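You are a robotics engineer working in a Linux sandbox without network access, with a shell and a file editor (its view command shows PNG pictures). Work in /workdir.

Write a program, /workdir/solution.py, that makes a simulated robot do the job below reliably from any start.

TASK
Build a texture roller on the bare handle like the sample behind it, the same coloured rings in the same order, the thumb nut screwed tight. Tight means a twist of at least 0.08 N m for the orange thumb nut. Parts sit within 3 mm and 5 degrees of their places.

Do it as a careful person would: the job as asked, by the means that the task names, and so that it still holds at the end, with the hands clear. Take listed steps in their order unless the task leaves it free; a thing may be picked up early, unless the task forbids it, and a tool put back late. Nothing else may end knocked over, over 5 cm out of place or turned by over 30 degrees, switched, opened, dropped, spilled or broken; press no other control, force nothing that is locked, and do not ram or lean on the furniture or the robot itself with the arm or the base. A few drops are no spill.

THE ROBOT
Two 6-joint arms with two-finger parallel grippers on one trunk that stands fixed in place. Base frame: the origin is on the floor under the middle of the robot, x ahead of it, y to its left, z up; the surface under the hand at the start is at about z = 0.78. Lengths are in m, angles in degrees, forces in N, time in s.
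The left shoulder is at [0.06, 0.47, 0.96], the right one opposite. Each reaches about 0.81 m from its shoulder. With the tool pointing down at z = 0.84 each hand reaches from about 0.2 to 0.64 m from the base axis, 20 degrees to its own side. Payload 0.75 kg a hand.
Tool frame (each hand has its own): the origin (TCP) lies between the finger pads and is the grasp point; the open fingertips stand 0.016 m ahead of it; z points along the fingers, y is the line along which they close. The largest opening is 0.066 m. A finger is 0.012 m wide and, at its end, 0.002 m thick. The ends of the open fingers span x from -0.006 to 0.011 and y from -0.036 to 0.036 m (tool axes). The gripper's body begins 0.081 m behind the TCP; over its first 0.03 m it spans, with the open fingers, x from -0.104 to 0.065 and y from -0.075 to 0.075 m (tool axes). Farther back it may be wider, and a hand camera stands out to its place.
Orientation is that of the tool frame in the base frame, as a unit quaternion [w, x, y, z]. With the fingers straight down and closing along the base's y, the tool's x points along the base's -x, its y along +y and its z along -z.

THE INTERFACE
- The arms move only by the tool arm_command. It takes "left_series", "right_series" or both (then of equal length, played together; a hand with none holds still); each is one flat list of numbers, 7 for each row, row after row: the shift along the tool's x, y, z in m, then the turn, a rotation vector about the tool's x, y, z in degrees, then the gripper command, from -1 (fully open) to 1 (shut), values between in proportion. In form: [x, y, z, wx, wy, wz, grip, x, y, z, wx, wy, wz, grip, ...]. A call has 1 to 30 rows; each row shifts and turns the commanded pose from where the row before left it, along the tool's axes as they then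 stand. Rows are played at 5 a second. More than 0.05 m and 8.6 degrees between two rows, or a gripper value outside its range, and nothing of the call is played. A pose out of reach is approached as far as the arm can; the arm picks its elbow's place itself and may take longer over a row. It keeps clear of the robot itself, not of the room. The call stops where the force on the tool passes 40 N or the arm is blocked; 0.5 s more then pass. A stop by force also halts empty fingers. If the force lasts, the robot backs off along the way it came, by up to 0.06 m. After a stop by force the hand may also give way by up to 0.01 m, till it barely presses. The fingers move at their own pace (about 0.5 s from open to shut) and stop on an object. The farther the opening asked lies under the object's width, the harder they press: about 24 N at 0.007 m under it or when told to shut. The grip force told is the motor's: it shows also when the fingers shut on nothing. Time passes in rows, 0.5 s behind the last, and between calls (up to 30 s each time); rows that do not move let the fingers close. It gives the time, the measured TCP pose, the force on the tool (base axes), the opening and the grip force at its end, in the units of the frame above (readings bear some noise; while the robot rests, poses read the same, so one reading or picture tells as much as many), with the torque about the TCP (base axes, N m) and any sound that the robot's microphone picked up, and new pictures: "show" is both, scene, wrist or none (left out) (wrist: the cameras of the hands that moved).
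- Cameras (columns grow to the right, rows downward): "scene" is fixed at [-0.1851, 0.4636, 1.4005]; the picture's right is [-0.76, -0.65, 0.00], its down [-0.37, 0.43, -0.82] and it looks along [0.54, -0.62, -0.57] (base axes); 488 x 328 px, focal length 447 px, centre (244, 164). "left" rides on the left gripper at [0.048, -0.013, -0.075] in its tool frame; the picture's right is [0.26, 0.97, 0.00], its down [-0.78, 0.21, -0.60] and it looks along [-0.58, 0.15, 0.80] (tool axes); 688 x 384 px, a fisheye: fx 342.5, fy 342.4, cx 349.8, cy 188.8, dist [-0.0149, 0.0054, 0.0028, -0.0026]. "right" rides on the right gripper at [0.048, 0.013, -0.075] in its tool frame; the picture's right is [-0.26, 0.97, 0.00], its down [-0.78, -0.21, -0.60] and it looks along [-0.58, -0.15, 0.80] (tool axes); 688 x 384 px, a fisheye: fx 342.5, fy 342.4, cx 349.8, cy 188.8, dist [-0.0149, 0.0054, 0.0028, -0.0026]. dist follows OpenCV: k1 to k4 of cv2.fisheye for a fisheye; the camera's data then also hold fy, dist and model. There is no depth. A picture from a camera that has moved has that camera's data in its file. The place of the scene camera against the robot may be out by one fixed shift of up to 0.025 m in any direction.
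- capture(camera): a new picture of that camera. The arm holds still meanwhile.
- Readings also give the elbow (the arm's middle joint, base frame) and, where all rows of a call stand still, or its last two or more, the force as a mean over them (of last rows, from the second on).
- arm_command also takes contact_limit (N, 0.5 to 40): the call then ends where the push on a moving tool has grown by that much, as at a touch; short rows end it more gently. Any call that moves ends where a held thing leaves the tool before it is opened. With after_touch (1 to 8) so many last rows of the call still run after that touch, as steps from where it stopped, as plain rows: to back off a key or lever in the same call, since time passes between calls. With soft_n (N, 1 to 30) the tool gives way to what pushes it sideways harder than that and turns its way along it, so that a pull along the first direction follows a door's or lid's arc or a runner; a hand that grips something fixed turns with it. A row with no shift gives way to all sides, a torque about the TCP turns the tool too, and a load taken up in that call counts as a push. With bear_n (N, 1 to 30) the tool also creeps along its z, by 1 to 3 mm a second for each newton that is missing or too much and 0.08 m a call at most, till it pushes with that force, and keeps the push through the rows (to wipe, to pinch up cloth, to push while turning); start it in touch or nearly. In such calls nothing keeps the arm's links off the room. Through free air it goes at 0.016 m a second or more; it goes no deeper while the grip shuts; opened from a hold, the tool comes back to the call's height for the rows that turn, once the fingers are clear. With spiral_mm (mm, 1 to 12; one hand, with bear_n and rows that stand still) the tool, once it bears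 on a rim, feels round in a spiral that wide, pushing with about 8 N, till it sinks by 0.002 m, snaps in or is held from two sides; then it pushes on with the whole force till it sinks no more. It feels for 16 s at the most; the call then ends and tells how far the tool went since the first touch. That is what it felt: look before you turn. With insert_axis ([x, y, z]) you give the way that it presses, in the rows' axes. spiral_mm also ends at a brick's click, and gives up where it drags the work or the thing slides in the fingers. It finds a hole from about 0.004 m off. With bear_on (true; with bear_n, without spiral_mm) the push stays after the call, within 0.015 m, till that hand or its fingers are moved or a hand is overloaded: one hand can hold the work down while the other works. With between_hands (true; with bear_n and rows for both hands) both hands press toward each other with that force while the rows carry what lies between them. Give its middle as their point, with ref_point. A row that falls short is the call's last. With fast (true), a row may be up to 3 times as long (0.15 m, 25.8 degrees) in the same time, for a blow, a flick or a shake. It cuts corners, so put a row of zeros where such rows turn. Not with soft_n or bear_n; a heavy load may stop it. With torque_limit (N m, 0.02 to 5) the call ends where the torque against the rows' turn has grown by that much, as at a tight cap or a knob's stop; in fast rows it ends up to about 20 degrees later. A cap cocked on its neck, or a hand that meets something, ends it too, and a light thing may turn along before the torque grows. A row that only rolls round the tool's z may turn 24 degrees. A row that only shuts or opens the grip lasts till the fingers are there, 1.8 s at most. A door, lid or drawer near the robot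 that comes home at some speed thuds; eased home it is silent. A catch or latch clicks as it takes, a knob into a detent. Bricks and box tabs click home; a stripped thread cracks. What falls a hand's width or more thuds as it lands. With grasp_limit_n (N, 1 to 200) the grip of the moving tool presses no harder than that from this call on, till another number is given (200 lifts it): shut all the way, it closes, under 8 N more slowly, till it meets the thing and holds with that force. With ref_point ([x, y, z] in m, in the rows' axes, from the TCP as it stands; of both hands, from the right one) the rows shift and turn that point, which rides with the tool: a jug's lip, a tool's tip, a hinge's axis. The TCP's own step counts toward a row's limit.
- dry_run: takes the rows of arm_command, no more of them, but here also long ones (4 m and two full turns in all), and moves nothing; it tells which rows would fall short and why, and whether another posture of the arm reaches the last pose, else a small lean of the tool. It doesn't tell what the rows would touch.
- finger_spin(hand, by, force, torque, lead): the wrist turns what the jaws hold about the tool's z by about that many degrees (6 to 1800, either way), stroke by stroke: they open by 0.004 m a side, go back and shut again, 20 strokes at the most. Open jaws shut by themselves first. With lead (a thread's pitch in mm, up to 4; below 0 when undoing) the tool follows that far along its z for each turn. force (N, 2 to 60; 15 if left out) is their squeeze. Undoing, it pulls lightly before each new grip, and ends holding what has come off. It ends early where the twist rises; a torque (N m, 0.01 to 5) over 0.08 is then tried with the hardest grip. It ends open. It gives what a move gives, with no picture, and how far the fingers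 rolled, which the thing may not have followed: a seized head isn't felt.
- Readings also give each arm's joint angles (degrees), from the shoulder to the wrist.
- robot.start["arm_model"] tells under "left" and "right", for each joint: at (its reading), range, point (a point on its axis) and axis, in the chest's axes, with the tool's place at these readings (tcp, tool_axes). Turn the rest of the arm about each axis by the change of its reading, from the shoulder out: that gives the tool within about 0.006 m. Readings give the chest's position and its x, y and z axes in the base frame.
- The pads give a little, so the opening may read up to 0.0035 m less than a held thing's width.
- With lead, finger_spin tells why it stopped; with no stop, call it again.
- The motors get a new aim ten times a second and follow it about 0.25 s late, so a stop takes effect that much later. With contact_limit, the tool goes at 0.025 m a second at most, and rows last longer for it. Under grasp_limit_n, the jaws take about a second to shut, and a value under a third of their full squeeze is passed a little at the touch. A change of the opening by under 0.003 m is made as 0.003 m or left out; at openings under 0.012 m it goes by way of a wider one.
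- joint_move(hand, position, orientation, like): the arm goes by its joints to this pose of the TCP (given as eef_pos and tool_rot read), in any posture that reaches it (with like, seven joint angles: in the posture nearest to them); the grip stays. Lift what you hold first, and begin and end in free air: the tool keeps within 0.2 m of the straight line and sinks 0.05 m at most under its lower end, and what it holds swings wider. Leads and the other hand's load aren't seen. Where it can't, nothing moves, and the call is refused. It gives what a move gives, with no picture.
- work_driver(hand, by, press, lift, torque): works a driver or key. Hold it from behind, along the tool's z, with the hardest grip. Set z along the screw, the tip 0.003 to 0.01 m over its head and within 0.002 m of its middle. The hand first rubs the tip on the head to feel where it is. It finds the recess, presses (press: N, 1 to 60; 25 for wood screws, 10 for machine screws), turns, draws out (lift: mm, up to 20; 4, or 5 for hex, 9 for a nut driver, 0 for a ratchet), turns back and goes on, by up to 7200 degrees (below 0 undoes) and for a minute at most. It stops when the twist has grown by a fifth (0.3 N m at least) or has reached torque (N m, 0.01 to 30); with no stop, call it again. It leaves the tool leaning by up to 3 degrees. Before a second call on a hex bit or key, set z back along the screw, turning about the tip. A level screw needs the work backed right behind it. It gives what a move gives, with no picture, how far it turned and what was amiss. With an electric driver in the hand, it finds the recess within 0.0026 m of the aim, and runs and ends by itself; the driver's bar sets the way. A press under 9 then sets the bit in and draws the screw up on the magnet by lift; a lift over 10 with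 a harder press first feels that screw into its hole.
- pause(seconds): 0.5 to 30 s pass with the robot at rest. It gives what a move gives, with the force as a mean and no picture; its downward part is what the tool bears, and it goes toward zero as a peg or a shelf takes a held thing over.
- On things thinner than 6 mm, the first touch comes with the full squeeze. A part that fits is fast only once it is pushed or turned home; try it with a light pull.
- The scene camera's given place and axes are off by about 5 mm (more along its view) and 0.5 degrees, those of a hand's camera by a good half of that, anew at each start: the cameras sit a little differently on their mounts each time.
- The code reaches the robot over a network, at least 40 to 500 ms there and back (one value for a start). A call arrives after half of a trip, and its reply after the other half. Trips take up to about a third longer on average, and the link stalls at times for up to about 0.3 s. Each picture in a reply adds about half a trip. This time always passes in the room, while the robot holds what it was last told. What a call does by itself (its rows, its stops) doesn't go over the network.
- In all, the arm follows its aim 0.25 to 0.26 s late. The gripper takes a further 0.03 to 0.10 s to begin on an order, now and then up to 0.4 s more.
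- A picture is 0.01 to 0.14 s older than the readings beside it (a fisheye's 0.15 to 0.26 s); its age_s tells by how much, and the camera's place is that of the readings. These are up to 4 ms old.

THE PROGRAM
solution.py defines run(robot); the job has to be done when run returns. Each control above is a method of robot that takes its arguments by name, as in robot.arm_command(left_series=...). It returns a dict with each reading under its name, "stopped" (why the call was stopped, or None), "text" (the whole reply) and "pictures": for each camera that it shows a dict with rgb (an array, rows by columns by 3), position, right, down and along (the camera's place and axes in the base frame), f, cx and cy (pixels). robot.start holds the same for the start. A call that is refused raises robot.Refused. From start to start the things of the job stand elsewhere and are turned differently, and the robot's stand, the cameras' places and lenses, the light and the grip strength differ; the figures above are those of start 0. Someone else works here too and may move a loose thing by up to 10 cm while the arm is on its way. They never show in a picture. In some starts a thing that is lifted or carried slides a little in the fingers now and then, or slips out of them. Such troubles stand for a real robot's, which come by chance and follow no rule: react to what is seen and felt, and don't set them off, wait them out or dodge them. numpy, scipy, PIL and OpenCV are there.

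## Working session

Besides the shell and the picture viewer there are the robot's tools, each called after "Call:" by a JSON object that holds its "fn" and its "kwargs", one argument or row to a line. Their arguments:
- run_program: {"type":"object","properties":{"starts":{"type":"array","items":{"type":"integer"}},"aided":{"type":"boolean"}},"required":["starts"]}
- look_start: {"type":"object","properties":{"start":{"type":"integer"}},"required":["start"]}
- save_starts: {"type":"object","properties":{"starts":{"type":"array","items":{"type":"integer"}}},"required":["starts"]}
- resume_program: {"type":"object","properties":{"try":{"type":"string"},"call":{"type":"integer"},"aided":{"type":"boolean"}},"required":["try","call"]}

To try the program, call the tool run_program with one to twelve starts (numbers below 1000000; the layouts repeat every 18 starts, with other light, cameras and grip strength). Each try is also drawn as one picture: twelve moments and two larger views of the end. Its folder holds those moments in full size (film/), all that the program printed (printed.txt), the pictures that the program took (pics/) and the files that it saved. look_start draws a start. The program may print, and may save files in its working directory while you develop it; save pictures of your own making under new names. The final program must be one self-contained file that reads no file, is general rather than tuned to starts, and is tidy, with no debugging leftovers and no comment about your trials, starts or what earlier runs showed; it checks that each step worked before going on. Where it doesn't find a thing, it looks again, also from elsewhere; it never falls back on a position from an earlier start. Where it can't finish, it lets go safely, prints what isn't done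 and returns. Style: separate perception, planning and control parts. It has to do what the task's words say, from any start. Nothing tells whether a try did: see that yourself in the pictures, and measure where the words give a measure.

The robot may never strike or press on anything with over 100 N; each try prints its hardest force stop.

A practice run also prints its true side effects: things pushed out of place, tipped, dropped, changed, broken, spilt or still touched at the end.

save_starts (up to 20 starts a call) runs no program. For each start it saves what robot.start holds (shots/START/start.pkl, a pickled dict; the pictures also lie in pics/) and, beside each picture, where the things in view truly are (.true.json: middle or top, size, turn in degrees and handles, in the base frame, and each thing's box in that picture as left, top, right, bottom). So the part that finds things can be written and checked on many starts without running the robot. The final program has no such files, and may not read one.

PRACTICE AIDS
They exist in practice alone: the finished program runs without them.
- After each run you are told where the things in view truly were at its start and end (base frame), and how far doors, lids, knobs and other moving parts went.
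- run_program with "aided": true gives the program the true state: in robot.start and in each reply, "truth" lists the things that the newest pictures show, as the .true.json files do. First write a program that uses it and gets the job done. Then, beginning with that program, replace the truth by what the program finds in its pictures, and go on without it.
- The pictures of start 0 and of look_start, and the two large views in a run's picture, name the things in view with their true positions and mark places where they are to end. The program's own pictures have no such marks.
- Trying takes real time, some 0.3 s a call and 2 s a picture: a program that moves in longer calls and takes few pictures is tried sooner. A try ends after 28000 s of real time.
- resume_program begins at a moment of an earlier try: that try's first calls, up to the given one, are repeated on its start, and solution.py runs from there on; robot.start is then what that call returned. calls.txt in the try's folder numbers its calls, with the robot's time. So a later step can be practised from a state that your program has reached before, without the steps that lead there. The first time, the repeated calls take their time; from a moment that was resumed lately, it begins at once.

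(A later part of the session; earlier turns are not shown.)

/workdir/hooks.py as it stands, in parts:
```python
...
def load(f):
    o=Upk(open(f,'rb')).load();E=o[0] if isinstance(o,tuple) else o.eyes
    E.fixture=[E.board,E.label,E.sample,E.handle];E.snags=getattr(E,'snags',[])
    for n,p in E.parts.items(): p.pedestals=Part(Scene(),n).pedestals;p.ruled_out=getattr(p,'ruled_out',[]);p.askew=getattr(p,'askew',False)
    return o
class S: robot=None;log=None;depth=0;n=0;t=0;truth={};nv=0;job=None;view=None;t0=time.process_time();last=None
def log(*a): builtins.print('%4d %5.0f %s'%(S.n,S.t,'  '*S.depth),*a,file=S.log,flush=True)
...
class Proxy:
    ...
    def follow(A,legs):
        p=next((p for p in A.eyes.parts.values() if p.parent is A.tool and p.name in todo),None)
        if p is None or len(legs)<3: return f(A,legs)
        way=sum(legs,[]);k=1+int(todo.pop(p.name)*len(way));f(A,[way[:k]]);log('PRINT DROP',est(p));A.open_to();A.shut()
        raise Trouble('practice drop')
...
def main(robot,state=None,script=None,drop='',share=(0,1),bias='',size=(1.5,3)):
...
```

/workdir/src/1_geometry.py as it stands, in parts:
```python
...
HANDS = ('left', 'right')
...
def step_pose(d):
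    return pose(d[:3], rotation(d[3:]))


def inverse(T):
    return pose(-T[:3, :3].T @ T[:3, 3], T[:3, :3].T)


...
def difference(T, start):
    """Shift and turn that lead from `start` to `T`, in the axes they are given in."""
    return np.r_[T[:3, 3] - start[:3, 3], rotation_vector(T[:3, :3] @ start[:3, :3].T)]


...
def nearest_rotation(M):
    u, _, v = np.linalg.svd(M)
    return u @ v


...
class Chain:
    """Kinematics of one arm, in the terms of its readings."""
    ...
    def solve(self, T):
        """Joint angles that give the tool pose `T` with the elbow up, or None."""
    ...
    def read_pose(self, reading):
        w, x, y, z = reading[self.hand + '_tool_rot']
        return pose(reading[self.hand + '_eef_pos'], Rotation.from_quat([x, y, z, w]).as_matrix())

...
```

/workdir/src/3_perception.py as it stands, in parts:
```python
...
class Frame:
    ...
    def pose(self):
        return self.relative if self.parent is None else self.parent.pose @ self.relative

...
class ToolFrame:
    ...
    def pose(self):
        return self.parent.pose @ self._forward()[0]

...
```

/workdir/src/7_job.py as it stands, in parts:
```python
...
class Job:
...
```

```bash
cd /workdir; cat hooks.py build.py; ls runs/044_start1403 runs/044_start1403/pics | head -150
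```

```text
import dev,builtins,os,io,traceback,functools
from dev import *
cv2.setNumThreads(1)
class Pk(pickle.Pickler):
    def persistent_id(s,o):
        if isinstance(o,Proxy): return ('robot',)
        if isinstance(o,Kind): return ('kind',[n for n,k in KINDS.items() if k is o][0])
        if isinstance(o,Shape):
            for n,k in KINDS.items():
                for i,sh in enumerate(k.shapes):
                    if sh is o: return ('shape',n,i)
            n=len(o.prisms);return ('fix','handle' if o.height>.1 and o.width>.1 else 'sample0' if n==4 else {1:'label',8:'sample'}.get(n,'board'))
class Upk(pickle.Unpickler):
    def persistent_load(s,p):
        if p[0]=='robot': return S.robot
        if p[0]=='kind': return KINDS[p[1]]
        if p[0]=='shape': return KINDS[p[1]].shapes[p[2]]
        return dict(label=label_shape,sample0=lambda:sample_shape([]),sample=lambda:sample_shape(ORDER),handle=handle_shape,board=board_shape)[p[1]]()
def dump(o,f): Pk(open(f,'wb')).dump(o)
def load(f):
    o=Upk(open(f,'rb')).load();E=o[0] if isinstance(o,tuple) else o.eyes
    E.fixture=[E.board,E.label,E.sample,E.handle];E.snags=getattr(E,'snags',[])
    for n,p in E.parts.items(): p.pedestals=Part(Scene(),n).pedestals;p.ruled_out=getattr(p,'ruled_out',[]);p.askew=getattr(p,'askew',False)
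    return o
class S: robot=None;log=None;depth=0;n=0;t=0;truth={};nv=0;job=None;view=None;t0=time.process_time();last=None
def log(*a): builtins.print('%4d %5.0f %s'%(S.n,S.t,'  '*S.depth),*a,file=S.log,flush=True)
def say(*a): log('PRINT',*a);builtins.print(S.n,*a)
class Proxy:
    def __init__(s,r): s.r=r;s.start=r.start;s.Refused=r.Refused
    def took(s,r):
        S.n+=1;S.t=r.get('time_s',S.t)
        if 'time_s' in r: S.last=r
        for t in r.get('truth') or []: S.truth[t['name']]=dict(t,n=S.n)
        if r.get('stopped'): log('STOP',r['stopped'])
        for l in r['text'].split('\n'):
            if 'sound' in l.lower() or 'heard' in l.lower() or 'short' in l.lower(): log('TEXT',l[:200])
        return r
    def arm_command(s,**k): return s.took(s.r.arm_command(**k))
    def capture(s,**k): return s.took(s.r.capture(**k))
    def pause(s,**k): return s.took(s.r.pause(**k))
def tr(name):
    t=S.truth.get(TN.get(name,name));b=S.truth.get('roller board')
    if not t or not b: return ''
    return 'TRUE%s %s z%s yaw%s tilt%s'%('' if t['n']==S.n else '(old)',((np.array(t['centre'])-b['centre'])[:2]*1000).round(),((np.array(t['foot_top_z'])-.789)*1000).round(),t['yaw'],t['tilt'])
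def est(p):
    if not p.known: return p.name+' unknown'
    E=S.job.eyes;T=p.within(E.board);H=p.within(E.handle)
    s='%s[%s] %s z%.1f yaw%.0f tilt%.1f'%(p.name,p.parent.hand if p.held else p.parent.name,(transform(T,p.shape.middle)[:2]*1000).round(1),T[2,3]*1000,heading(T)/DEG,np.arccos(T[2,2])/DEG)
    if np.hypot(*H[:2,3])<.02: s+=' axle%s'%(H[:2,3]*1000).round(1)
    if p.held: s+=' inhand%s'%(p.relative[:3,3]*1000).round(1)
    return s
def fmt(a):
    if isinstance(a,Part): return a.name
    if isinstance(a,Arm): return a.hand
    if isinstance(a,np.ndarray) and a.shape==(4,4): return '%s yaw%.0f lean%.0f'%((a[:3,3]*1000).round(),wrap(heading(a)+np.pi*(a[2,2]<0))/DEG,lean(a)/DEG)
    if isinstance(a,(str,bool,int,float,list)) or a is None: return str(a)
    return ''
def shot(tag,view=None):
    view=view or S.view;cv2.imwrite('o%04d_%s.jpg'%(S.n,tag),overlay(view,scale=1.5),[1,80])
def hook(cls,name,after=None,before=None,quiet=False):
    f=getattr(cls,name);static=isinstance(cls.__dict__[name],staticmethod)
    @functools.wraps(f)
    def g(*a,**k):
        if not quiet: log(name,*map(fmt,a[0 if static else 1:]))
        if before: before(*a,**k)
        S.depth+=1;n=S.n
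        try:
            r=f(*a,**k)
            if after: S.n0=n;after(r,*a,**k)
            return r
        finally: S.depth-=1
    setattr(cls,name,staticmethod(g) if static else g)
def install():
    dev.print=say
    def keep(j,part): dump(j,'job_%s_%d.pkl'%(part.name,S.n))
    for n in 'survey find_fixture calibrate read_sample search confirm pick take deliver set_aside set_down thread_on withdraw travel lift_and_look screw_down'.split(): hook(Job,n)
    hook(Job,'mount',before=keep,after=lambda r,j,p:log('MOUNTED',est(p),tr(p.name),'cpu %.0f'%(time.process_time()-S.t0)));hook(Job,'tighten',before=keep)
    def viewed(r,E,hand,reply=None): S.view=r;dump((E,hand,r.picture.rgb.astype(np.uint8),r.picture.focal,r.picture.centre,r.picture.bend,S.truth),'view_%04d_%s.pkl'%(S.n,hand))
    hook(Eyes,'view',quiet=True,after=viewed)
    def watched(r,E,hand,part,*a):
        log('watch',r,est(part),'b%.2f'%(E.belief(S.view,part) if part.known else 0),'fix%.2f'%S.view.agreement([E.board,E.label,E.sample,E.handle]),tr(part.name));shot(part.name)
    hook(Eyes,'watch',quiet=True,after=watched)
    hook(Eyes,'find',quiet=True,after=lambda r,E,v,p,l:(log('find',r,est(p),'b%.2f'%(E.belief(v,p) if r else 0),tr(p.name)),shot('find')))
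    for n in ('find_fixture','recognise_fixture'): hook(Eyes,n,quiet=True,after=lambda r,E,v,n=n:(log(n,r,v.camera.parent.hand,(E.board.pose[:3,3]*1000).round() if E.board.known else '',v.camera.parent.error/DEG),shot('fix'+v.camera.parent.hand,v)))
    hook(Eyes,'take_stock',quiet=True,after=lambda r,E,v:(log('stock',*[n for n,p in E.parts.items() if p.known],'fix%.2f'%v.agreement([E.board,E.label,E.sample,E.handle])),shot('stock',v)))
    hook(Eyes,'read_rings',quiet=True,after=lambda r,*a:log('rings',r))
    hook(Handling,'hold',quiet=True,after=lambda r,H,near=None:log('hold %.1f'%r.cost,r.hand,fmt(H.part.pose@r.grip),'->',(lambda p:'%.1f %s %s tool %s'%(p.cost,p.base.name,fmt(p.place),fmt(p.base.pose@p.place@r.grip)))(H.placement(r.hand,r.grip))))
    def settled(r,A,goal,point=FINGERTIP,**k): log('settled %d'%(S.n-S.n0),((transform(A.tool.pose,point)-transform(goal,point))*1000).round(1),'lag',((A.command-A.tool.read_pose)[:3,3]*1000).round(1),'q',(A.tool.joints/DEG).round())
    def pre(A,goal,point=FINGERTIP,**k): S.goal=goal,point;S.trace=[]
    hook(Arm,'settle',quiet=True,after=lambda *a,**k:(settled(*a,**k),setattr(S,'goal',None)),before=pre)
    def played(r,A,*a):
        if S.goal:
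            goal,point=S.goal;builtins.print(S.n,A.hand,((transform(A.tool.pose,point)-transform(goal,point))*1000).round(1),'lag',((A.command-A.tool.read_pose)[:3,3]*1000).round(1),'F',S.last[A.hand+'_force'],file=S.steps,flush=True)
    S.goal=None;S.steps=open('steps.txt','w');hook(Arm,'play',quiet=True,after=played)
    hook(Arm,'bear_down',quiet=True,before=lambda A,d:log('bear %.0f at'%(d*1000),(transform(inverse(S.job.eyes.handle.pose),A.tool.pose[:3,3])*1000).round(1),'lag',((A.command-A.tool.read_pose)[:3,3]*1000).round(1)))
    hook(Arm,'shut',quiet=True,after=lambda r,A:log('shut %.1f'%(A.tool.opening*1000)))
    hook(Arm,'roll',quiet=True,after=lambda r,A,*a,**k:log('rolled to %.0f twist %.2f'%(A.rolled/DEG,A.tool.twist)))
    hook(Arm,'turn_about',quiet=True,after=lambda r,A,*a,**k:log('turned to %.0f twist %.2f w %.1f'%(A.rolled/DEG,A.tool.twist,A.tool.opening*1000)))
def load_view(f):
    E,hand,rgb,focal,centre,bend,S.truth=load(f)
    v=View(E.scene,E.cameras[hand],Picture(dict(rgb=rgb,f=focal[0],fy=focal[1],cx=centre[0],cy=centre[1],dist=bend[:-1][::-1])));v.hide_fingers(E.tools[hand].opening)
    class J: eyes=E
    S.job=J;S.view=v;E.view=lambda h,reply=None:v
    return E,hand,v
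def install_drops(names,seed,share):
    rng=np.random.default_rng(seed);todo={n:rng.uniform(*share) for n in names.split()};f=Arm.follow
    def follow(A,legs):
        p=next((p for p in A.eyes.parts.values() if p.parent is A.tool and p.name in todo),None)
        if p is None or len(legs)<3: return f(A,legs)
        way=sum(legs,[]);k=1+int(todo.pop(p.name)*len(way));f(A,[way[:k]]);log('PRINT DROP',est(p));A.open_to();A.shut()
        raise Trouble('practice drop')
    Arm.follow=follow
def install_bias(names,seed,size):
    rng=np.random.default_rng(seed);todo=set(names.split());f=Arm.settle
    def settle(A,goal,point=FINGERTIP,**k):
        p=next((p for p in A.eyes.parts.values() if p.parent is A.tool and p.name in todo),None)
        if p is not None and point is not FINGERTIP and k.get('below')==np.inf:
            todo.remove(p.name);a=rng.uniform(0,6.28);d=rng.uniform(*size)*MM*np.array([np.cos(a),np.sin(a),0]);goal=pose(d)@goal;log('PRINT BIAS',p.name,d*1000)
        return f(A,goal,point,**k)
    Arm.settle=settle
def main(robot,state=None,script=None,drop='',share=(0,1),bias='',size=(1.5,3)):
    S.log=open('log.txt','w');S.robot=Proxy(robot);install()
    if drop: install_drops(drop,int(abs(sum(robot.start['left_eef_pos']))*1e4),share)
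    if bias: install_bias(bias,int(abs(sum(robot.start['left_eef_pos']))*1e4),size)
    for t in robot.start.get('truth') or []: S.truth[t['name']]=dict(t,n=0)
    try:
        if state:
            S.n=int(state.split('_')[-1][:-4]);S.job=j=load(state)
        else: S.job=j=Job(S.robot)
        if script: exec(compile(open('/workdir/'+script).read(),script,'exec'),dict(globals(),j=j))
        elif state:
            names=['core',*j.order,'disc','washer','nut']
            for n in names:
                if not j.is_home(j.eyes.parts[n]): j.mount(j.eyes.parts[n])
            j.tighten(j.eyes.parts['nut']);j.withdraw()
        else: j.run()
    except Exception:
        say(traceback.format_exc())
    say('end cpu %.0f'%(time.process_time()-S.t0))
import glob,sys
if sys.argv[1]=='final':
    open('/workdir/solution.py','w').write(''.join(open(f).read() for f in sorted(glob.glob('/workdir/src/[1-9]_*.py'))))
else:
    open('/workdir/solution.py','w').write("import os,sys\nos.environ['OMP_NUM_THREADS']='1'\nsys.path.insert(0,'/workdir')\nimport hooks\ndef run(robot):\n    hooks.main(robot%s)\n"%''.join(','+a for a in sys.argv[2:]))
runs/044_start1403:
calls.txt
film
film.png
pics
printed.txt
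solution.py

runs/044_start1403/pics:
000_left.json
000_left.png
000_right.json
000_right.png
000_scene.json
000_scene.png
004_right.json
004_right.png
008_left.json
008_left.png
011_left.json
011_left.png
013_left.json
013_left.png
016_left.json
016_left.png
020_right.json
020_right.png
022_right.json
022_right.png
027_right.json
027_right.png
029_right.json
029_right.png
040_right.json
040_right.png
058_right.json
058_right.png
068_right.json
068_right.png
071_right.json
071_right.png
077_left.json
077_left.png
080_left.json
080_left.png
088_left.json
088_left.png
092_left.json
092_left.png
110_left.json
110_left.png
113_left.json
113_left.png
118_left.json
118_left.png
120_left.json
120_left.png
124_left.json
124_left.png
126_left.json
126_left.png
131_left.json
131_left.png
136_right.json
136_right.png
138_right.json
138_right.png
141_right.json
141_right.png
143_right.json
143_right.png
148_left.json
148_left.png
150_left.json
150_left.png
152_left.json
152_left.png
156_right.json
156_right.png
158_right.json
158_right.png
160_right.json
160_right.png
163_right.json
163_right.png
165_right.json
165_right.png
167_right.json
167_right.png
169_right.json
169_right.png
173_left.json
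173_left.png
175_left.json
175_left.png
177_left.json
177_left.png
181_right.json
181_right.png
183_right.json
183_right.png
185_right.json
185_right.png
188_right.json
188_right.png
191_left.json
191_left.png
193_left.json
193_left.png
196_left.json
196_left.png
198_left.json
198_left.png
200_left.json
200_left.png
202_left.json
202_left.png
206_right.json
206_right.png
208_right.json
208_right.png
210_right.json
210_right.png
```

```bash
cd /workdir; python - <<'E'
import cv2,numpy as np
d='runs/044_start1403/pics/'
ns=['110_left','113_left','118_left','120_left','124_left','126_left','131_left','136_right','138_right','141_right','148_left','156_right']
ims=[]
for n in ns:
    i=cv2.imread(d+n+'.png');cv2.putText(i,n,(10,25),0,.8,(0,0,255),2);ims.append(cv2.resize(i,None,fx=.8,fy=.8))
cv2.imwrite('v/m.jpg',np.vstack([np.hstack(ims[k:k+3]) for k in range(0,12,3)]),[1,85])
E
cat runs/044_start1403/pics/126_left.json; sed -n 1,85p runs/044_start1403/calls.txt | tr '\n' ';' | cut -c1-2500
```

```text
{"position": [0.3911, 0.0333, 1.0507], "right": [-0.7346, 0.6326, -0.2455], "down": [0.4295, 0.7135, 0.5537], "along": [0.5254, 0.3014, -0.7957], "f": 342.5, "cx": 349.8, "cy": 188.8, "fy": 342.4, "dist": [-0.0149, 0.0054, 0.0028, -0.0026], "model": "fisheye", "age_s": 0.235}1 5.7 s arm_command;2 8.7 s arm_command;3 8.9 s capture;4 13.6 s arm_command;5 17.9 s arm_command;6 18.0 s capture;7 22.8 s arm_command;8 23.0 s capture;9 26.5 s arm_command;10 26.7 s capture;11 29.9 s arm_command;12 30.0 s capture;13 34.2 s arm_command;14 38.3 s arm_command;15 38.4 s capture;16 42.2 s arm_command;17 42.3 s capture;18 44.7 s arm_command;19 50.0 s arm_command;20 50.1 s capture;21 52.2 s arm_command;22 52.4 s capture;23 54.1 s arm_command;24 55.2 s arm_command;25 56.2 s arm_command;26 57.3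 s arm_command;27 58.4 s arm_command;28 59.4 s arm_command;29 60.9 s arm_command;30 64.8 s arm_command;31 64.9 s capture;32 66.5 s arm_command;33 67.5 s arm_command;34 68.6 s arm_command;35 69.7 s arm_command;36 70.7 s arm_command;37 71.8 s arm_command;38 72.8 s arm_command;39 73.9 s arm_command;40 74.9 s arm_command;41 76.0 s arm_command;42 77.1 s arm_command;43 78.1 s arm_command;44 79.2 s arm_command;45 80.2 s arm_command;46 80.4 s capture;47 82.0 s arm_command;48 83.1 s arm_command;49 84.1 s arm_command;50 85.2 s arm_command;51 86.2 s arm_command;52 87.3 s arm_command;53 88.3 s arm_command;54 88.5 s capture;55 90.9 s arm_command;56 92.2 s arm_command;57 92.3 s capture;58 97.1 s arm_command;59 103.2 s arm_command;60 107.7 s arm_command;61 107.8 s capture;62 109.7 s arm_command;63 109.9 s capture;64 111.6 s arm_command;65 112.6 s arm_command;66 113.7 s arm_command;67 114.8 s arm_command;68 116.2 s arm_command;69 122.1 s arm_command;70 122.3 s capture;71 124.0 s arm_command;72 125.1 s arm_command;73 125.2 s capture;74 126.9 s arm_command;75 128.0 s arm_command;76 129.0 s arm_command;77 130.1 s arm_command;78 131.1 s arm_command;79 132.2 s arm_command;80 133.2 s arm_command;81 134.3 s arm_command;82 135.3 s arm_command;83 136.4 s arm_command;84 137.4 s arm_command;85 138.5 s arm_command;
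```

View /workdir/v/m.jpg

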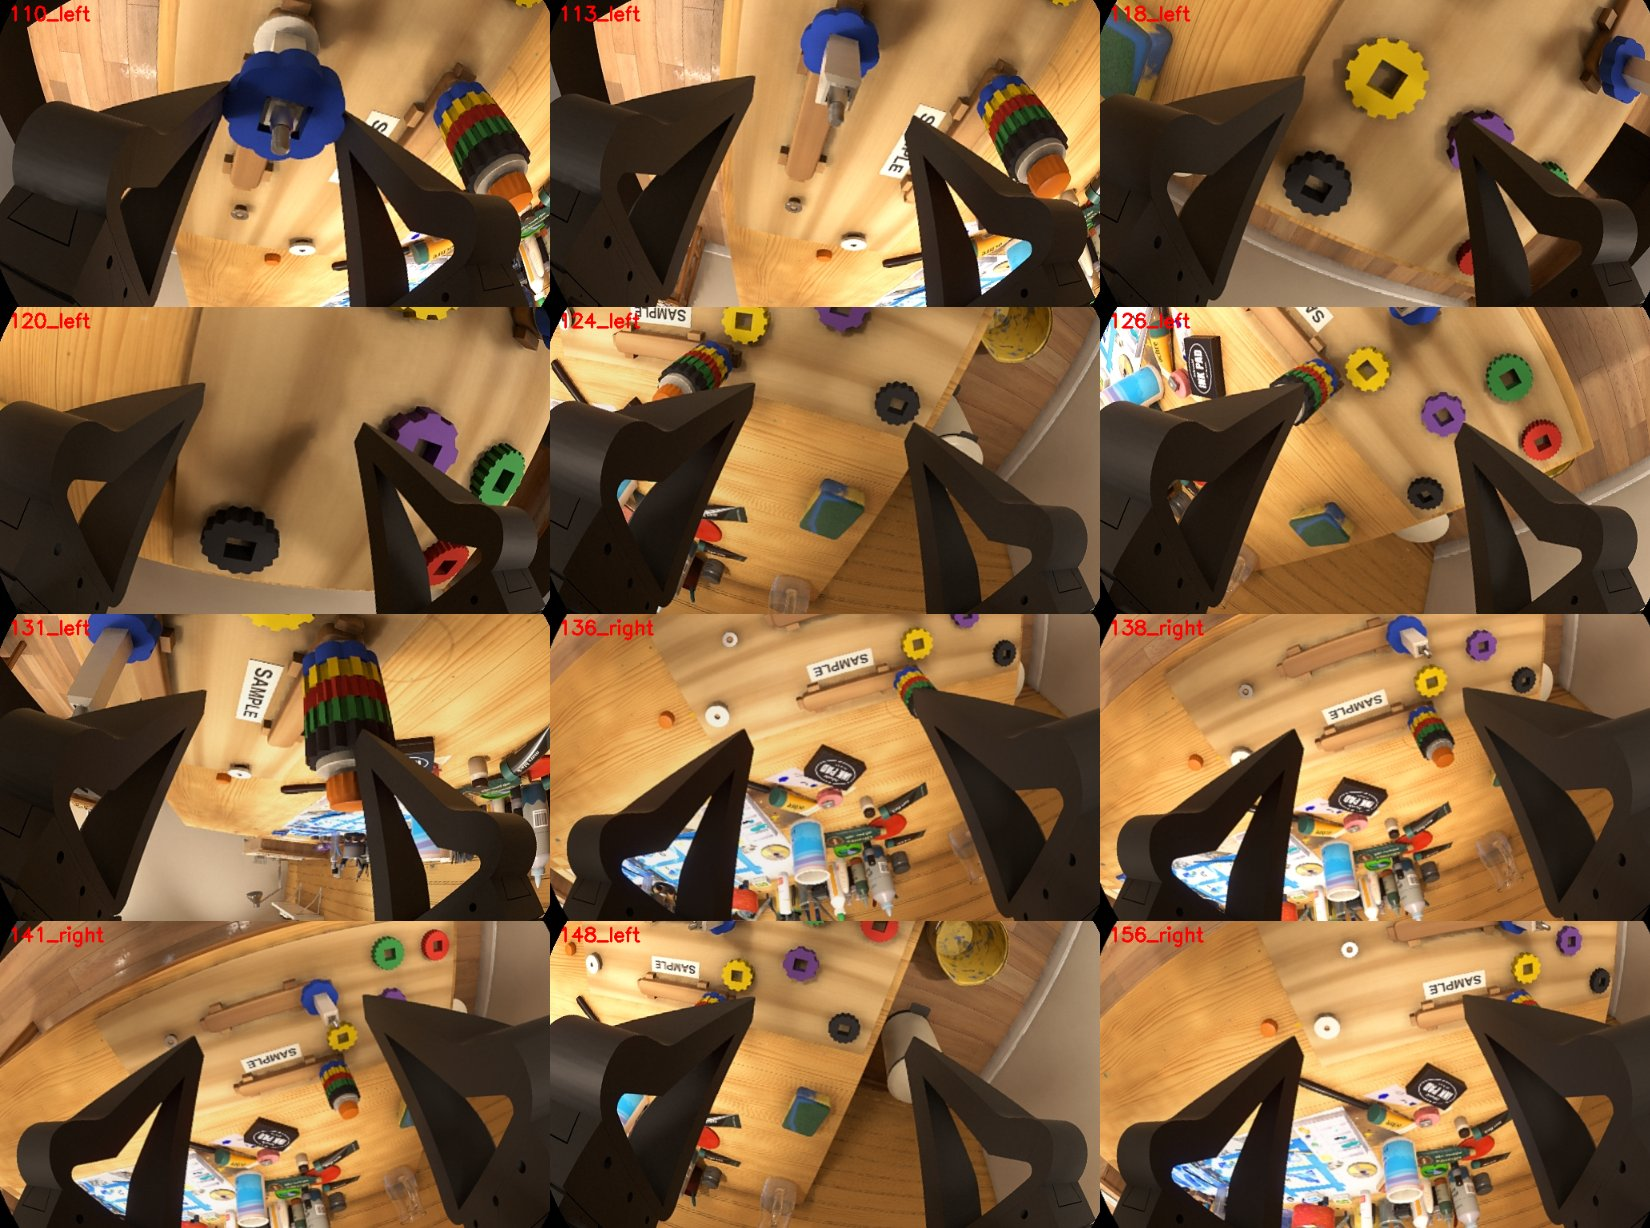

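```bash
cd /workdir; cp solution.py cand_v5.py; cp -r src src_v5; python build.py dev; cat solution.py; cat dev.py | head -60; cat src/6_control.py
```

```text
import os,sys
os.environ['OMP_NUM_THREADS']='1'
sys.path.insert(0,'/workdir')
import hooks
def run(robot):
    hooks.main(robot)
import glob,pickle,time,json
for f in sorted(glob.glob("/workdir/src/[1-9]_*.py")): exec(compile(open(f).read(),f,"exec"))
np.set_printoptions(linewidth=200,suppress=True,precision=2)
def overlay(view,things=None,scale=2,gamma=.7):
    im=cv2.resize(((view.picture.rgb[...,::-1]/255)**gamma*255).astype(np.uint8),None,fx=scale,fy=scale,interpolation=cv2.INTER_CUBIC)
    for o in view.outlines(things or view.scene.solids()):
        px=o.project()[0]
        for u,v in (px+.5)*scale-.5: cv2.circle(im,(int(u*8),int(v*8)),int(4*scale),(255,255,0),-1,cv2.LINE_AA,3)
        cv2.putText(im,'%s %.2f'%(getattr(o.thing,'name',''),o.agreement()),tuple(int(x) for x in px.mean(0)*scale),0,.5,(255,0,255),1,cv2.LINE_AA)
    return im
def colourmap(pic):
    px=np.dstack(np.meshgrid(np.arange(688),np.arange(384)));L=np.dstack([pic.likeness(px,c) for c in COLOURS])
    pal=np.array(list(COLOURS.values()),np.uint8)[:,::-1];return (pal[L.argmax(-1)]*(.4+.6*pic.clear[...,None])).astype(np.uint8)
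def truth_of(s):
    tr={}
    for f in glob.glob(f'/workdir/shots/{s}/pics/*.true.json'):
        j=json.load(open(f))
        for t in (j if isinstance(j,list) else j.get('things',j)): tr[t['name']]=t
    return tr
TN=dict(core='square core',disc='white end disc',washer='steel washer',nut='orange thumb nut',**{c:c+' texture ring' for c in RING_OUTLINES})
ORDER=['blue','yellow','red','green','black']


# ----------------------------------------------------------------------------
# Control
# ----------------------------------------------------------------------------

class HeldUp(Trouble):
    """Something is in the way of a hand."""


class Arm:
    """Moves one hand. Goals are true poses; commands are in the terms of the arm's readings."""

    MOST_ROWS, ROW_SHIFT, ROW_TURN, WIDEST = 30, 35 * MM, 8 * DEG, 66 * MM
    SAG = 3 * MM          # about how far a free hand hangs below its command
    MOST_LEAD = 16 * MM   # a command farther below or beside the hand is more than friction can explain
    STILL = np.zeros(6)

    def __init__(self, robot, eyes, hand):
        self.robot, self.eyes, self.hand = robot, eyes, hand
        self.tool = eyes.tools[hand]
        self.command, self.grip = self.tool.read_pose, -1.0

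    def send(self, steps, **options):
        """Play steps of the commanded pose along its own axes. Returns why the robot stopped, or None."""
        for first in range(0, len(steps), self.MOST_ROWS):
            some = steps[first:first + self.MOST_ROWS]
            rows = [[*step[:3], *np.degrees(step[3:]), self.grip] for step in some]
            try:
                reply = self.robot.arm_command(**{self.hand + '_series': np.ravel(rows).tolist()}, **options)
            except self.robot.Refused as refusal:
                raise Trouble(f'the robot refused a move: {refusal}') from refusal
            self.eyes.follow(reply)
            stopped = reply['stopped'] or ('a pose is out of reach' if 'out of reach' in reply['text'] else None)
            if stopped:
                self.command = self.tool.read_pose
                return stopped
            for step in some:
                self.command = self.command @ step_pose(step)
        return None

    def play(self, *legs):
        """Go through some lists of commands, and pause after each list."""
        steps, last = [], self.command
        for leg in legs:
            for command in leg:
                start, d = last, difference(command, last)
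                count = 1 + int(max(np.linalg.norm(d[:3]) / self.ROW_SHIFT, np.linalg.norm(d[3:]) / self.ROW_TURN))
                for k in range(1, count + 1):
                    T = displaced(start, d * k / count)
                    steps.append(difference(inverse(last) @ T, np.eye(4)))
                    last = T
            steps.append(self.STILL)
        stopped = self.send(steps)
        if stopped:
            raise Trouble(f'the {self.hand} arm was stopped: {stopped}')

    def aim(self, goal):
        """What the arm reads when its tool is truly at the goal."""
        q = self.tool.posture(goal)
        if q is None:
            raise Trouble(f'the {self.hand} hand cannot reach its goal')
        return self.tool.chain.forward(q)[0]

    def follow(self, legs):
        self.play(*[[self.aim(T) for T in leg] for leg in legs])

    def shift(self, goal):
        """Go to a near goal in one move, keeping the lead that the command has over the arm."""
        self.play([displaced(self.command, difference(self.aim(goal), self.tool.read_pose))])

    def settle(self, goal, point=FINGERTIP, aside=1.0 * MM, above=1.0 * MM, below=3.0 * MM, slack=3.0 * MM):
        """Creep till a point of the tool is at its goal; it sinks only while it is in line above that.

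        It has also arrived if it comes to rest on something, no more than `slack` too high.
        """
        for count in range(60):
            miss = transform(goal, point) - transform(self.tool.pose, point)
            step = 0.7 * difference(self.aim(goal), self.tool.read_pose)
            off = max(np.hypot(*miss[:2]) / aside, np.linalg.norm(step[3:]) / DEG) / (1 + count / 25)
            if off < 1 and -above < miss[2] < below:
                return
            if miss[2] >= below:
                step[2] = max(step[2], 3 * MM)
            else:
                step[2] = np.clip(step[2], -2.5 * MM, -1 * MM) if miss[2] <= -above and off < 1.5 else 0.0
            lead = (self.command - self.tool.read_pose)[:3, 3]
            if max(-lead[2], np.hypot(*lead[:2])) > self.MOST_LEAD:
                self.play([self.tool.read_pose])
                if off < 1.5 and -slack < miss[2] < below:
                    return
                raise HeldUp(f'the {self.hand} hand is held up')
            self.play([displaced(self.command, step)])
        raise Trouble(f'the {self.hand} hand does not settle')

    def bear_down(self, depth):
        """Put the command so far below the hand, which presses the harder for it."""
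        self.play([raised(self.command, (self.tool.read_pose - self.command)[2, 3] - depth)])

    def open_to(self, width=WIDEST):
        self.set_grip(max(-1.0, 1 - 2 * width / self.WIDEST))

    def shut(self):
        self.set_grip(1.0)

    def set_grip(self, grip):
        if grip != self.grip:
            self.grip = grip
            self.send([self.STILL] * 3)

    def holds(self, width):
        return self.grip == 1.0 and 0.8 * width - 2 * MM < self.tool.opening < 1.1 * width + 3 * MM

    @property
    def rolled(self):
        """The angle of the last joint, counted about the tool's z."""
        return self.tool.chain.roll_sense * self.tool.joints[5]

    def roll(self, angle, per_row, **options):
        count = 1 + int(abs(angle) / per_row - 1e-6)
        return self.send([np.r_[0, 0, 0, 0, 0, angle / count]] * count, **options)

    def turn_about(self, point, angle):
        """Turn about a line along the tool's z through one of its points."""
        self.play([self.command @ upright(*point, angle) @ pose(-point)], [])
```

Call:
{"fn": "run_program", "kwargs": {
  "starts": [1403],
  "aided": true
}}

```text
start 1403: the program ran to its end; ended at 702 s after 432 calls; force stops 0; side effects: none; picture: runs/045_start1403/film.png
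truly, at the start (base frame, m): square core middle [0.487, -0.005, 0.822], turned -91.0 degrees; blue texture ring middle [0.468, 0.203, 0.795], turned -90.0 degrees; yellow texture ring middle [0.546, 0.123, 0.795], turned -90.0 degrees; red texture ring middle [0.39, 0.203, 0.795], turned -90.0 degrees; green texture ring middle [0.39, 0.123, 0.795], turned -90.0 degrees; black texture ring middle [0.546, 0.203, 0.795], turned -90.0 degrees; white end disc middle [0.518, -0.257, 0.799], turned -90.0 degrees; steel washer middle [0.423, -0.193, 0.798], turned -90.0 degrees; orange thumb nut middle [0.496, -0.345, 0.787], turned -7.0 degrees; purple texture ring middle [0.468, 0.123, 0.795], turned -90.0 degrees; bare roller handle middle [0.418, -0.053, 0.84], turned -90.0 degrees; roller board middle [0.468, -0.025, 0.79], turned -90.0 degrees; sample roller middle [0.546, -0.049, 0.842], turned -90.0 degrees; black marker middle [0.653, -0.298, 0.788], turned -137.0 degrees
truly, at the end (base frame, m): blue texture ring middle [0.418, 0.014, 0.818], turned -151.0 degrees; yellow texture ring middle [0.418, 0.014, 0.83], turned -61.0 degrees; red texture ring middle [0.417, 0.014, 0.842], turned -151.0 degrees; green texture ring middle [0.417, 0.014, 0.854], turned -151.0 degrees; black texture ring middle [0.417, 0.014, 0.866], turned -151.0 degrees; white end disc middle [0.417, 0.014, 0.875], turned -46.0 degrees; orange thumb nut middle [0.417, 0.014, 0.888], turned -23.0 degrees; purple texture ring middle [0.467, 0.122, 0.795], turned -90.0 degrees; bare roller handle middle [0.416, -0.053, 0.84], turned -91.0 degrees; black marker middle [0.653, -0.298, 0.788], turned -137.0 degrees
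429 The roller is built (blue, yellow, red, green, black); the nut took a twist of 0.34 N m.
432 end cpu 67
```

```bash
cd /workdir; sed -n 95,177p src/1_geometry.py; grep -n -i "yellow" runs/045_start1403/log.txt | head -20
```

```text
    return np.arctan2(T[1, 0], T[0, 0])


def tilt(T):
    """Angle between straight up and the z axis of a pose."""
    return np.arccos(np.clip(T[2, 2], -1.0, 1.0))


def lean(T):
    """Angle between the vertical and the z axis of a pose, whichever way that points."""
    return min(tilt(T), np.pi - tilt(T))


def wrap(angle, period=2 * np.pi):
    return (angle + period / 2) % period - period / 2


class Chain:
    """Kinematics of one arm, in the terms of its readings."""

    JOINTS = [0, 1, 3, 4, 5, 6]
    LEAST_BEND = 12 * DEG

    def __init__(self, start, hand):
        model = start['arm_model'][hand]
        chest = np.array(start['chest position'])
        self.hand = hand
        self.home = np.radians(model['at'])[self.JOINTS]
        self.limits = np.radians(model['range'])[self.JOINTS]
        self.points = np.array(model['point'])[self.JOINTS] + chest
        self.axes = unit(np.array(model['axis'])[self.JOINTS])
        self.tool = pose(np.array(model['tcp']) + chest, nearest_rotation(np.array(model['tool_axes']).T))
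        self.shoulder, elbow, wrist = self.points[[1, 2, 4]]
        self.wrist = transform(inverse(self.tool), wrist)
        self.length = np.linalg.norm(elbow - self.shoulder) + np.linalg.norm(wrist - elbow)
        self.roll_sense = np.sign(self.axes[5] @ self.tool[:3, 2])

    def forward(self, q):
        """Tool pose, and each joint's twist (velocity at the origin, then turn) as a column."""
        T = np.eye(4)
        axes, points = np.zeros((6, 3)), np.zeros((6, 3))
        for k, (axis, point, turn) in enumerate(zip(self.axes, self.points, q - self.home)):
            axes[k], points[k] = T[:3, :3] @ axis, transform(T, point)
            R = rotation(axis * turn)
            T = T @ pose(point - R @ point, R)
        return T @ self.tool, np.vstack([np.cross(points, axes).T, axes.T])

    def jacobian(self, q):
        T, twists = self.forward(q)
        return T, np.vstack([twists[:3] - skew(T[:3, 3]) @ twists[3:], twists[3:]])

    def bend(self, T):
        """How far the elbow is from straight with the tool at `T`."""
        return 2 * np.arccos(min(np.linalg.norm(transform(T, self.wrist) - self.shoulder) / self.length, 1.0))

    def solve(self, T):
        """Joint angles that give the tool pose `T` with the elbow up, or None."""
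        if self.bend(T) < self.LEAST_BEND:
            return None
        x, y, _ = transform(T, self.wrist) - self.shoulder
        q = np.array([np.arctan2(y, x) * self.axes[0, 2], 0.5, 1.0, 0.0, 1.5, 0.0])
        q[5] = self.roll_sense * heading(inverse(self.forward(q)[0]) @ T)
        for _ in range(40):
            reached, J = self.jacobian(q)
            error = difference(T, reached)
            if np.abs(error).max() < 1e-5:
                return wrap(q)
            step = np.linalg.solve(J.T @ J + 1e-6 * np.eye(6), J.T @ error)
            q = q + step / max(1.0, np.abs(step).max() / 0.4)
        return None

    def read_pose(self, reading):
        w, x, y, z = reading[self.hand + '_tool_rot']
        return pose(reading[self.hand + '_eef_pos'], Rotation.from_quat([x, y, z, w]).as_matrix())

    def read_joints(self, reading):
        """The joint readings, with their rounding refined by the tool pose read beside them."""
        q = np.radians(reading[self.hand + '_joint angles'])[self.JOINTS]
        T, J = self.jacobian(q)
        weight = 1 / np.array([1e-4] * 3 + [1.2e-3] * 3)
        A = np.vstack([J * weight[:, None], np.eye(6) / 6e-4])
        b = np.r_[difference(self.read_pose(reading), T) * weight, np.zeros(6)]
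        return q + np.linalg.lstsq(A, b, rcond=None)[0]
13:   8    22        rings ['blue', 'yellow', 'red', 'green', 'black']
14:   8    22        stock green yellow purple red black blue core disc washer nut fix0.69
16:  10    26        rings ['blue', 'yellow', 'red', 'green', 'black']
17:  10    26        stock green yellow purple red black blue core disc washer nut fix0.69
19:  12    29      stock green yellow purple red black blue core disc washer nut fix0.68
23:  15    37        stock green yellow purple red black blue core disc washer nut fix0.65
25:  17    42      stock green yellow purple red black blue core disc washer nut fix0.77
30:  20    49          stock green yellow purple red black blue core disc washer nut fix0.67
34:  22    52            stock green yellow purple red black blue core disc washer nut fix0.69
53:  61   118          stock green yellow purple red black blue core disc washer nut fix0.63
57:  63   120            stock green yellow purple red black blue core disc washer nut fix0.67
72:  92   156  mount yellow
73:  92   156    pick yellow
76:  94   162          stock green yellow purple red black blue core disc washer nut fix0.62
77:  94   162        watch True yellow[board] [ 78.2 148.5] z-0.3 yaw0 tilt0.1 b1.19 fix0.62 TRUE [ 78. 148.] z[ 0. 12.] yaw-90.0 tilt0
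79:  94   162      take left yellow [545. 127. 807.] yaw-89 lean10
80:  96   165            stock green yellow purple red black blue core disc washer nut fix0.57
81:  96   165          watch True yellow[board] [ 78.3 148.7] z-0.0 yaw0 tilt0.1 b1.18 fix0.57 TRUE [ 78. 148.] z[ 0. 12.] yaw-90.0 tilt0
85: 100   171    deliver yellow
86: 100   171      thread_on yellow [ 0.  0. 75.] yaw31 lean0
```

Call:
{"fn": "save_starts", "kwargs": {
  "starts": [1403]
}}

```text
shots/1403: start.pkl, pics/000_scene.true.json, pics/000_right.true.json, pics/000_left.true.json
```

```bash
cd /workdir; cat > replay.py <<'E'
"""Offline replay of a run's pictures with an ideal robot in between: python replay.py 044_start1403"""
import sys,os,glob,json,pickle
os.environ['OMP_NUM_THREADS']='1'
sys.path.insert(0,'/workdir')
import hooks
from hooks import *
run=sys.argv[1];n=run.split('start')[1]
start=pickle.load(open(f'/workdir/shots/{n}/start.pkl','rb'))
d=f'/workdir/runs/{run}/pics/'
pics=sorted(f for f in glob.glob(d+'*.png') if not os.path.basename(f).startswith('000'))
def data(f):
    j=json.load(open(f[:-4]+'.json'));j['rgb']=cv2.imread(f)[...,::-1].copy();return j
def cam(j): return pose(j['position'],nearest_rotation(np.c_[j['right'],j['down'],j['along']]))
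for h in HANDS: start['pictures'][h]=dict(start['pictures'][h],rgb=data(d+f'000_{h}.png')['rgb'])
class Fake:
    class Refused(Exception): pass
    def __init__(s):
        s.start=start;s.ch={h:Chain(start,h) for h in HANDS};s.T={h:s.ch[h].read_pose(start) for h in HANDS}
        s.mount={h:inverse(s.T[h])@cam(start['pictures'][h]) for h in HANDS};s.w={h:.0659 for h in HANDS};s.width=.02
    def reading(s):
        r=dict(stopped=None,text='',time_s=0)
        for h in HANDS:
            q=np.zeros(7);q[Chain.JOINTS]=np.degrees(s.ch[h].solve(s.T[h]));x,y,z,w=Rotation.from_matrix(s.T[h][:3,:3]).as_quat()
            r.update({h+'_joint angles':q,h+'_eef_pos':s.T[h][:3,3],h+'_tool_rot':[w,x,y,z],h+'_grip_width':s.w[h],h+'_moment':np.zeros(3),h+'_force':[0,0,0]})
        return r
    def arm_command(s,**k):
        for h in HANDS:
            for row in np.reshape(k.get(h+'_series',[]),(-1,7)):
                s.T[h]=s.T[h]@step_pose(np.r_[row[:3],np.radians(row[3:6])]);s.w[h]=s.width if row[6]==1 else (1-row[6])*.033
        return s.reading()
    def capture(s,camera):
        if not pics: raise SystemExit('no more pictures')
        f=pics.pop(0);assert camera in f,(camera,f)
        j=data(f);old=s.T[camera];s.T[camera]=cam(j)@inverse(s.mount[camera]);r=s.reading();S.job.eyes.follow(r);S.job.arms[camera].command=s.T[camera]
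        log('PIC',os.path.basename(f),'jump',(difference(s.T[camera],old)*[1000,1000,1000,57,57,57]).round(1));S.n=int(os.path.basename(f)[:3])-1
        return dict(r,pictures={camera:j})
fake=Fake()
m=Job.mount
def mount(j,part): fake.width=part.kind.width;return m(j,part)
Job.mount=mount
out=f'/workdir/runs/{run}/replay';os.makedirs(out,exist_ok=True);os.chdir(out)
hooks.main(fake)
E
time python replay.py 044_start1403 2>&1 | tail; grep -v "stock\|settled" runs/044_start1403/replay/log.txt | cut -c1-190 | tail -70
```

```text
120 Trying again, as the yellow has moved.
131 Trying again, as the board is not where it was.
210 Giving up, as the board with the sample is nowhere in sight. Not done: put on the rings, put on the disc, put on the washer, put on the nut, tighten the nut.
211 end cpu 62
 156     0        find_fixture False right [469. -25. 786.] [ 0.71  0.48  0.16 -1.45 -2.52  1.55]
 156     0      travel right [ 348. -150. 1058.] yaw0 lean0
 157     0        PIC 158_right.png jump [ 1.2 -1.5 -9.1 -0.9  0.3 -0.4]
 158     0        find_fixture False right [469. -25. 786.] [ 0.71  0.48  0.16 -1.45 -2.52  1.55]
 158     0      travel right [ 463. -177. 1058.] yaw-0 lean10
 159     0        PIC 160_right.png jump [-2.1 -2.5 -1.9 -0.4  0.6 -0.3]
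 160     0        find_fixture False right [469. -25. 786.] [ 0.71  0.48  0.16 -1.45 -2.52  1.55]
 160     0      travel right [ 438. -146. 1063.] yaw50 lean10
 161     0        PIC 163_right.png jump [ 1.5 -0.9  0.2 -0.2  0.1 -0.7]
 163     0        find_fixture False right [469. -25. 786.] [ 0.71  0.48  0.16 -1.45 -2.52  1.55]
 163     0      travel right [ 411.  -79. 1058.] yaw50 lean10
 164     0        PIC 165_right.png jump [-1.5 -1.9 -0.7 -0.3 -0.1 -0.3]
 165     0        find_fixture False right [469. -25. 786.] [ 0.71  0.48  0.16 -1.45 -2.52  1.55]
 165     0      travel right [ 351.  -61. 1058.] yaw50 lean5
 166     0        PIC 167_right.png jump [  0.7   1.3 -11.7  -1.1   0.2  -0.1]
 167     0        find_fixture False right [469. -25. 786.] [ 0.71  0.48  0.16 -1.45 -2.52  1.55]
 167     0      travel right [ 445. -118. 1058.] yaw50 lean20
 168     0        PIC 169_right.png jump [  1.6  -1.2 -10.9  -1.2   1.   -0.4]
 169     0        find_fixture False right [469. -25. 786.] [ 0.71  0.48  0.16 -1.45 -2.52  1.55]
 169     0      travel left [ 427.  124. 1058.] yaw50 lean5
 171     0        PIC 173_left.png jump [-0.7  0.9  1.4 -0.6 -0.  -0.3]
 173     0        find_fixture False left [469. -25. 786.] [ 0.06  0.74  0.42 -0.69 -1.55  0.68]
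 173     0      travel left [ 366.  110. 1058.] yaw50 lean0
 174     0        PIC 175_left.png jump [ 4.  -2.9 -8.6 -0.1  0.4 -0.5]
 175     0        find_fixture False left [469. -25. 786.] [ 0.06  0.74  0.42 -0.69 -1.55  0.68]
 175     0      travel left [ 462.  148. 1058.] yaw50 lean15
 176     0        PIC 177_left.png jump [  2.3  -3.1 -10.    0.3   1.2   0.1]
 177     0        find_fixture False left [469. -25. 786.] [ 0.06  0.74  0.42 -0.69 -1.55  0.68]
 177     0      travel right [ 446. -190. 1058.] yaw50 lean0
 179     0        PIC 181_right.png jump [-2.7 -2.3 -1.8 -0.2  0.4 -0.5]
 181     0        find_fixture False right [469. -25. 786.] [ 0.71  0.48  0.16 -1.45 -2.52  1.55]
 181     0      travel right [ 366. -190. 1058.] yaw50 lean0
 182     0        PIC 183_right.png jump [ 1.  -0.9 -6.3 -0.8  0.9 -0.1]
 183     0        find_fixture False right [469. -25. 786.] [ 0.71  0.48  0.16 -1.45 -2.52  1.55]
 183     0      travel right [ 483. -219. 1058.] yaw50 lean10
 184     0        PIC 185_right.png jump [-1.8 -2.2 -0.2 -0.3  0.6 -0.3]
 185     0        find_fixture False right [469. -25. 786.] [ 0.71  0.48  0.16 -1.45 -2.52  1.55]
 185     0      travel right [ 420.  -78. 1063.] yaw-50 lean15
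 186     0        PIC 188_right.png jump [ 0.7 -0.3  0.3 -0.2  0.3 -0. ]
 188     0        find_fixture False right [469. -25. 786.] [ 0.71  0.48  0.16 -1.45 -2.52  1.55]
 188     0      travel left [ 411.   79. 1058.] yaw-50 lean10
 190     0        PIC 191_left.png jump [ 1.   0.7  1.7 -0.5  0.2 -0.2]
 191     0        find_fixture False left [469. -25. 786.] [ 0.06  0.74  0.42 -0.69 -1.55  0.68]
 191     0      travel left [ 351.   61. 1058.] yaw-50 lean5
 192     0        PIC 193_left.png jump [ 2.1 -4.3 -4.4  0.1  0.6 -0.7]
 193     0        find_fixture False left [469. -25. 786.] [ 0.06  0.74  0.42 -0.69 -1.55  0.68]
 193     0      travel left [ 445.  118. 1058.] yaw-50 lean20
 194     0        PIC 196_left.png jump [  2.9  -3.7 -10.    0.5   1.4  -0.3]
 196     0        find_fixture False left [469. -25. 786.] [ 0.06  0.74  0.42 -0.69 -1.55  0.68]
 196     0      travel left [ 446.  190. 1058.] yaw-50 lean0
 197     0        PIC 198_left.png jump [ 0.8 -0.6  0.2 -0.6  0.6 -0.2]
 198     0        find_fixture False left [469. -25. 786.] [ 0.06  0.74  0.42 -0.69 -1.55  0.68]
 198     0      travel left [ 366.  190. 1058.] yaw-50 lean0
 199     0        PIC 200_left.png jump [ 2.8 -1.2 -7.5 -0.1  1.2 -0.2]
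 200     0        find_fixture False left [469. -25. 786.] [ 0.06  0.74  0.42 -0.69 -1.55  0.68]
 200     0      travel left [ 483.  219. 1058.] yaw-50 lean10
 201     0        PIC 202_left.png jump [-0.9  0.  -0.  -0.2  1.  -0.2]
 202     0        find_fixture False left [469. -25. 786.] [ 0.06  0.74  0.42 -0.69 -1.55  0.68]
 202     0      travel right [ 427. -124. 1058.] yaw-50 lean5
 204     0        PIC 206_right.png jump [-0.6 -2.7 -1.3 -0.2  0.6 -0.2]
 206     0        find_fixture False right [469. -25. 786.] [ 0.71  0.48  0.16 -1.45 -2.52  1.55]
 206     0      travel right [ 366. -110. 1058.] yaw-50 lean0
 207     0        PIC 208_right.png jump [  0.6   1.  -10.3  -0.8   0.6  -0.2]
 208     0        find_fixture False right [469. -25. 786.] [ 0.71  0.48  0.16 -1.45 -2.52  1.55]
 208     0      travel right [ 462. -148. 1058.] yaw-50 lean15
 209     0        PIC 210_right.png jump [  1.9  -0.8 -10.9  -0.6   1.5  -0.5]
 210     0        find_fixture False right [469. -25. 786.] [ 0.71  0.48  0.16 -1.45 -2.52  1.55]
 210     0  PRINT Giving up, as the board with the sample is nowhere in sight. Not done: put on the rings, put on the disc, put on the washer, put on the nut, tighten the nut.
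 210     0  withdraw
 211     0  PRINT end cpu 62
real	1m2.996s
user	1m2.266s
sys	0m0.277s
```

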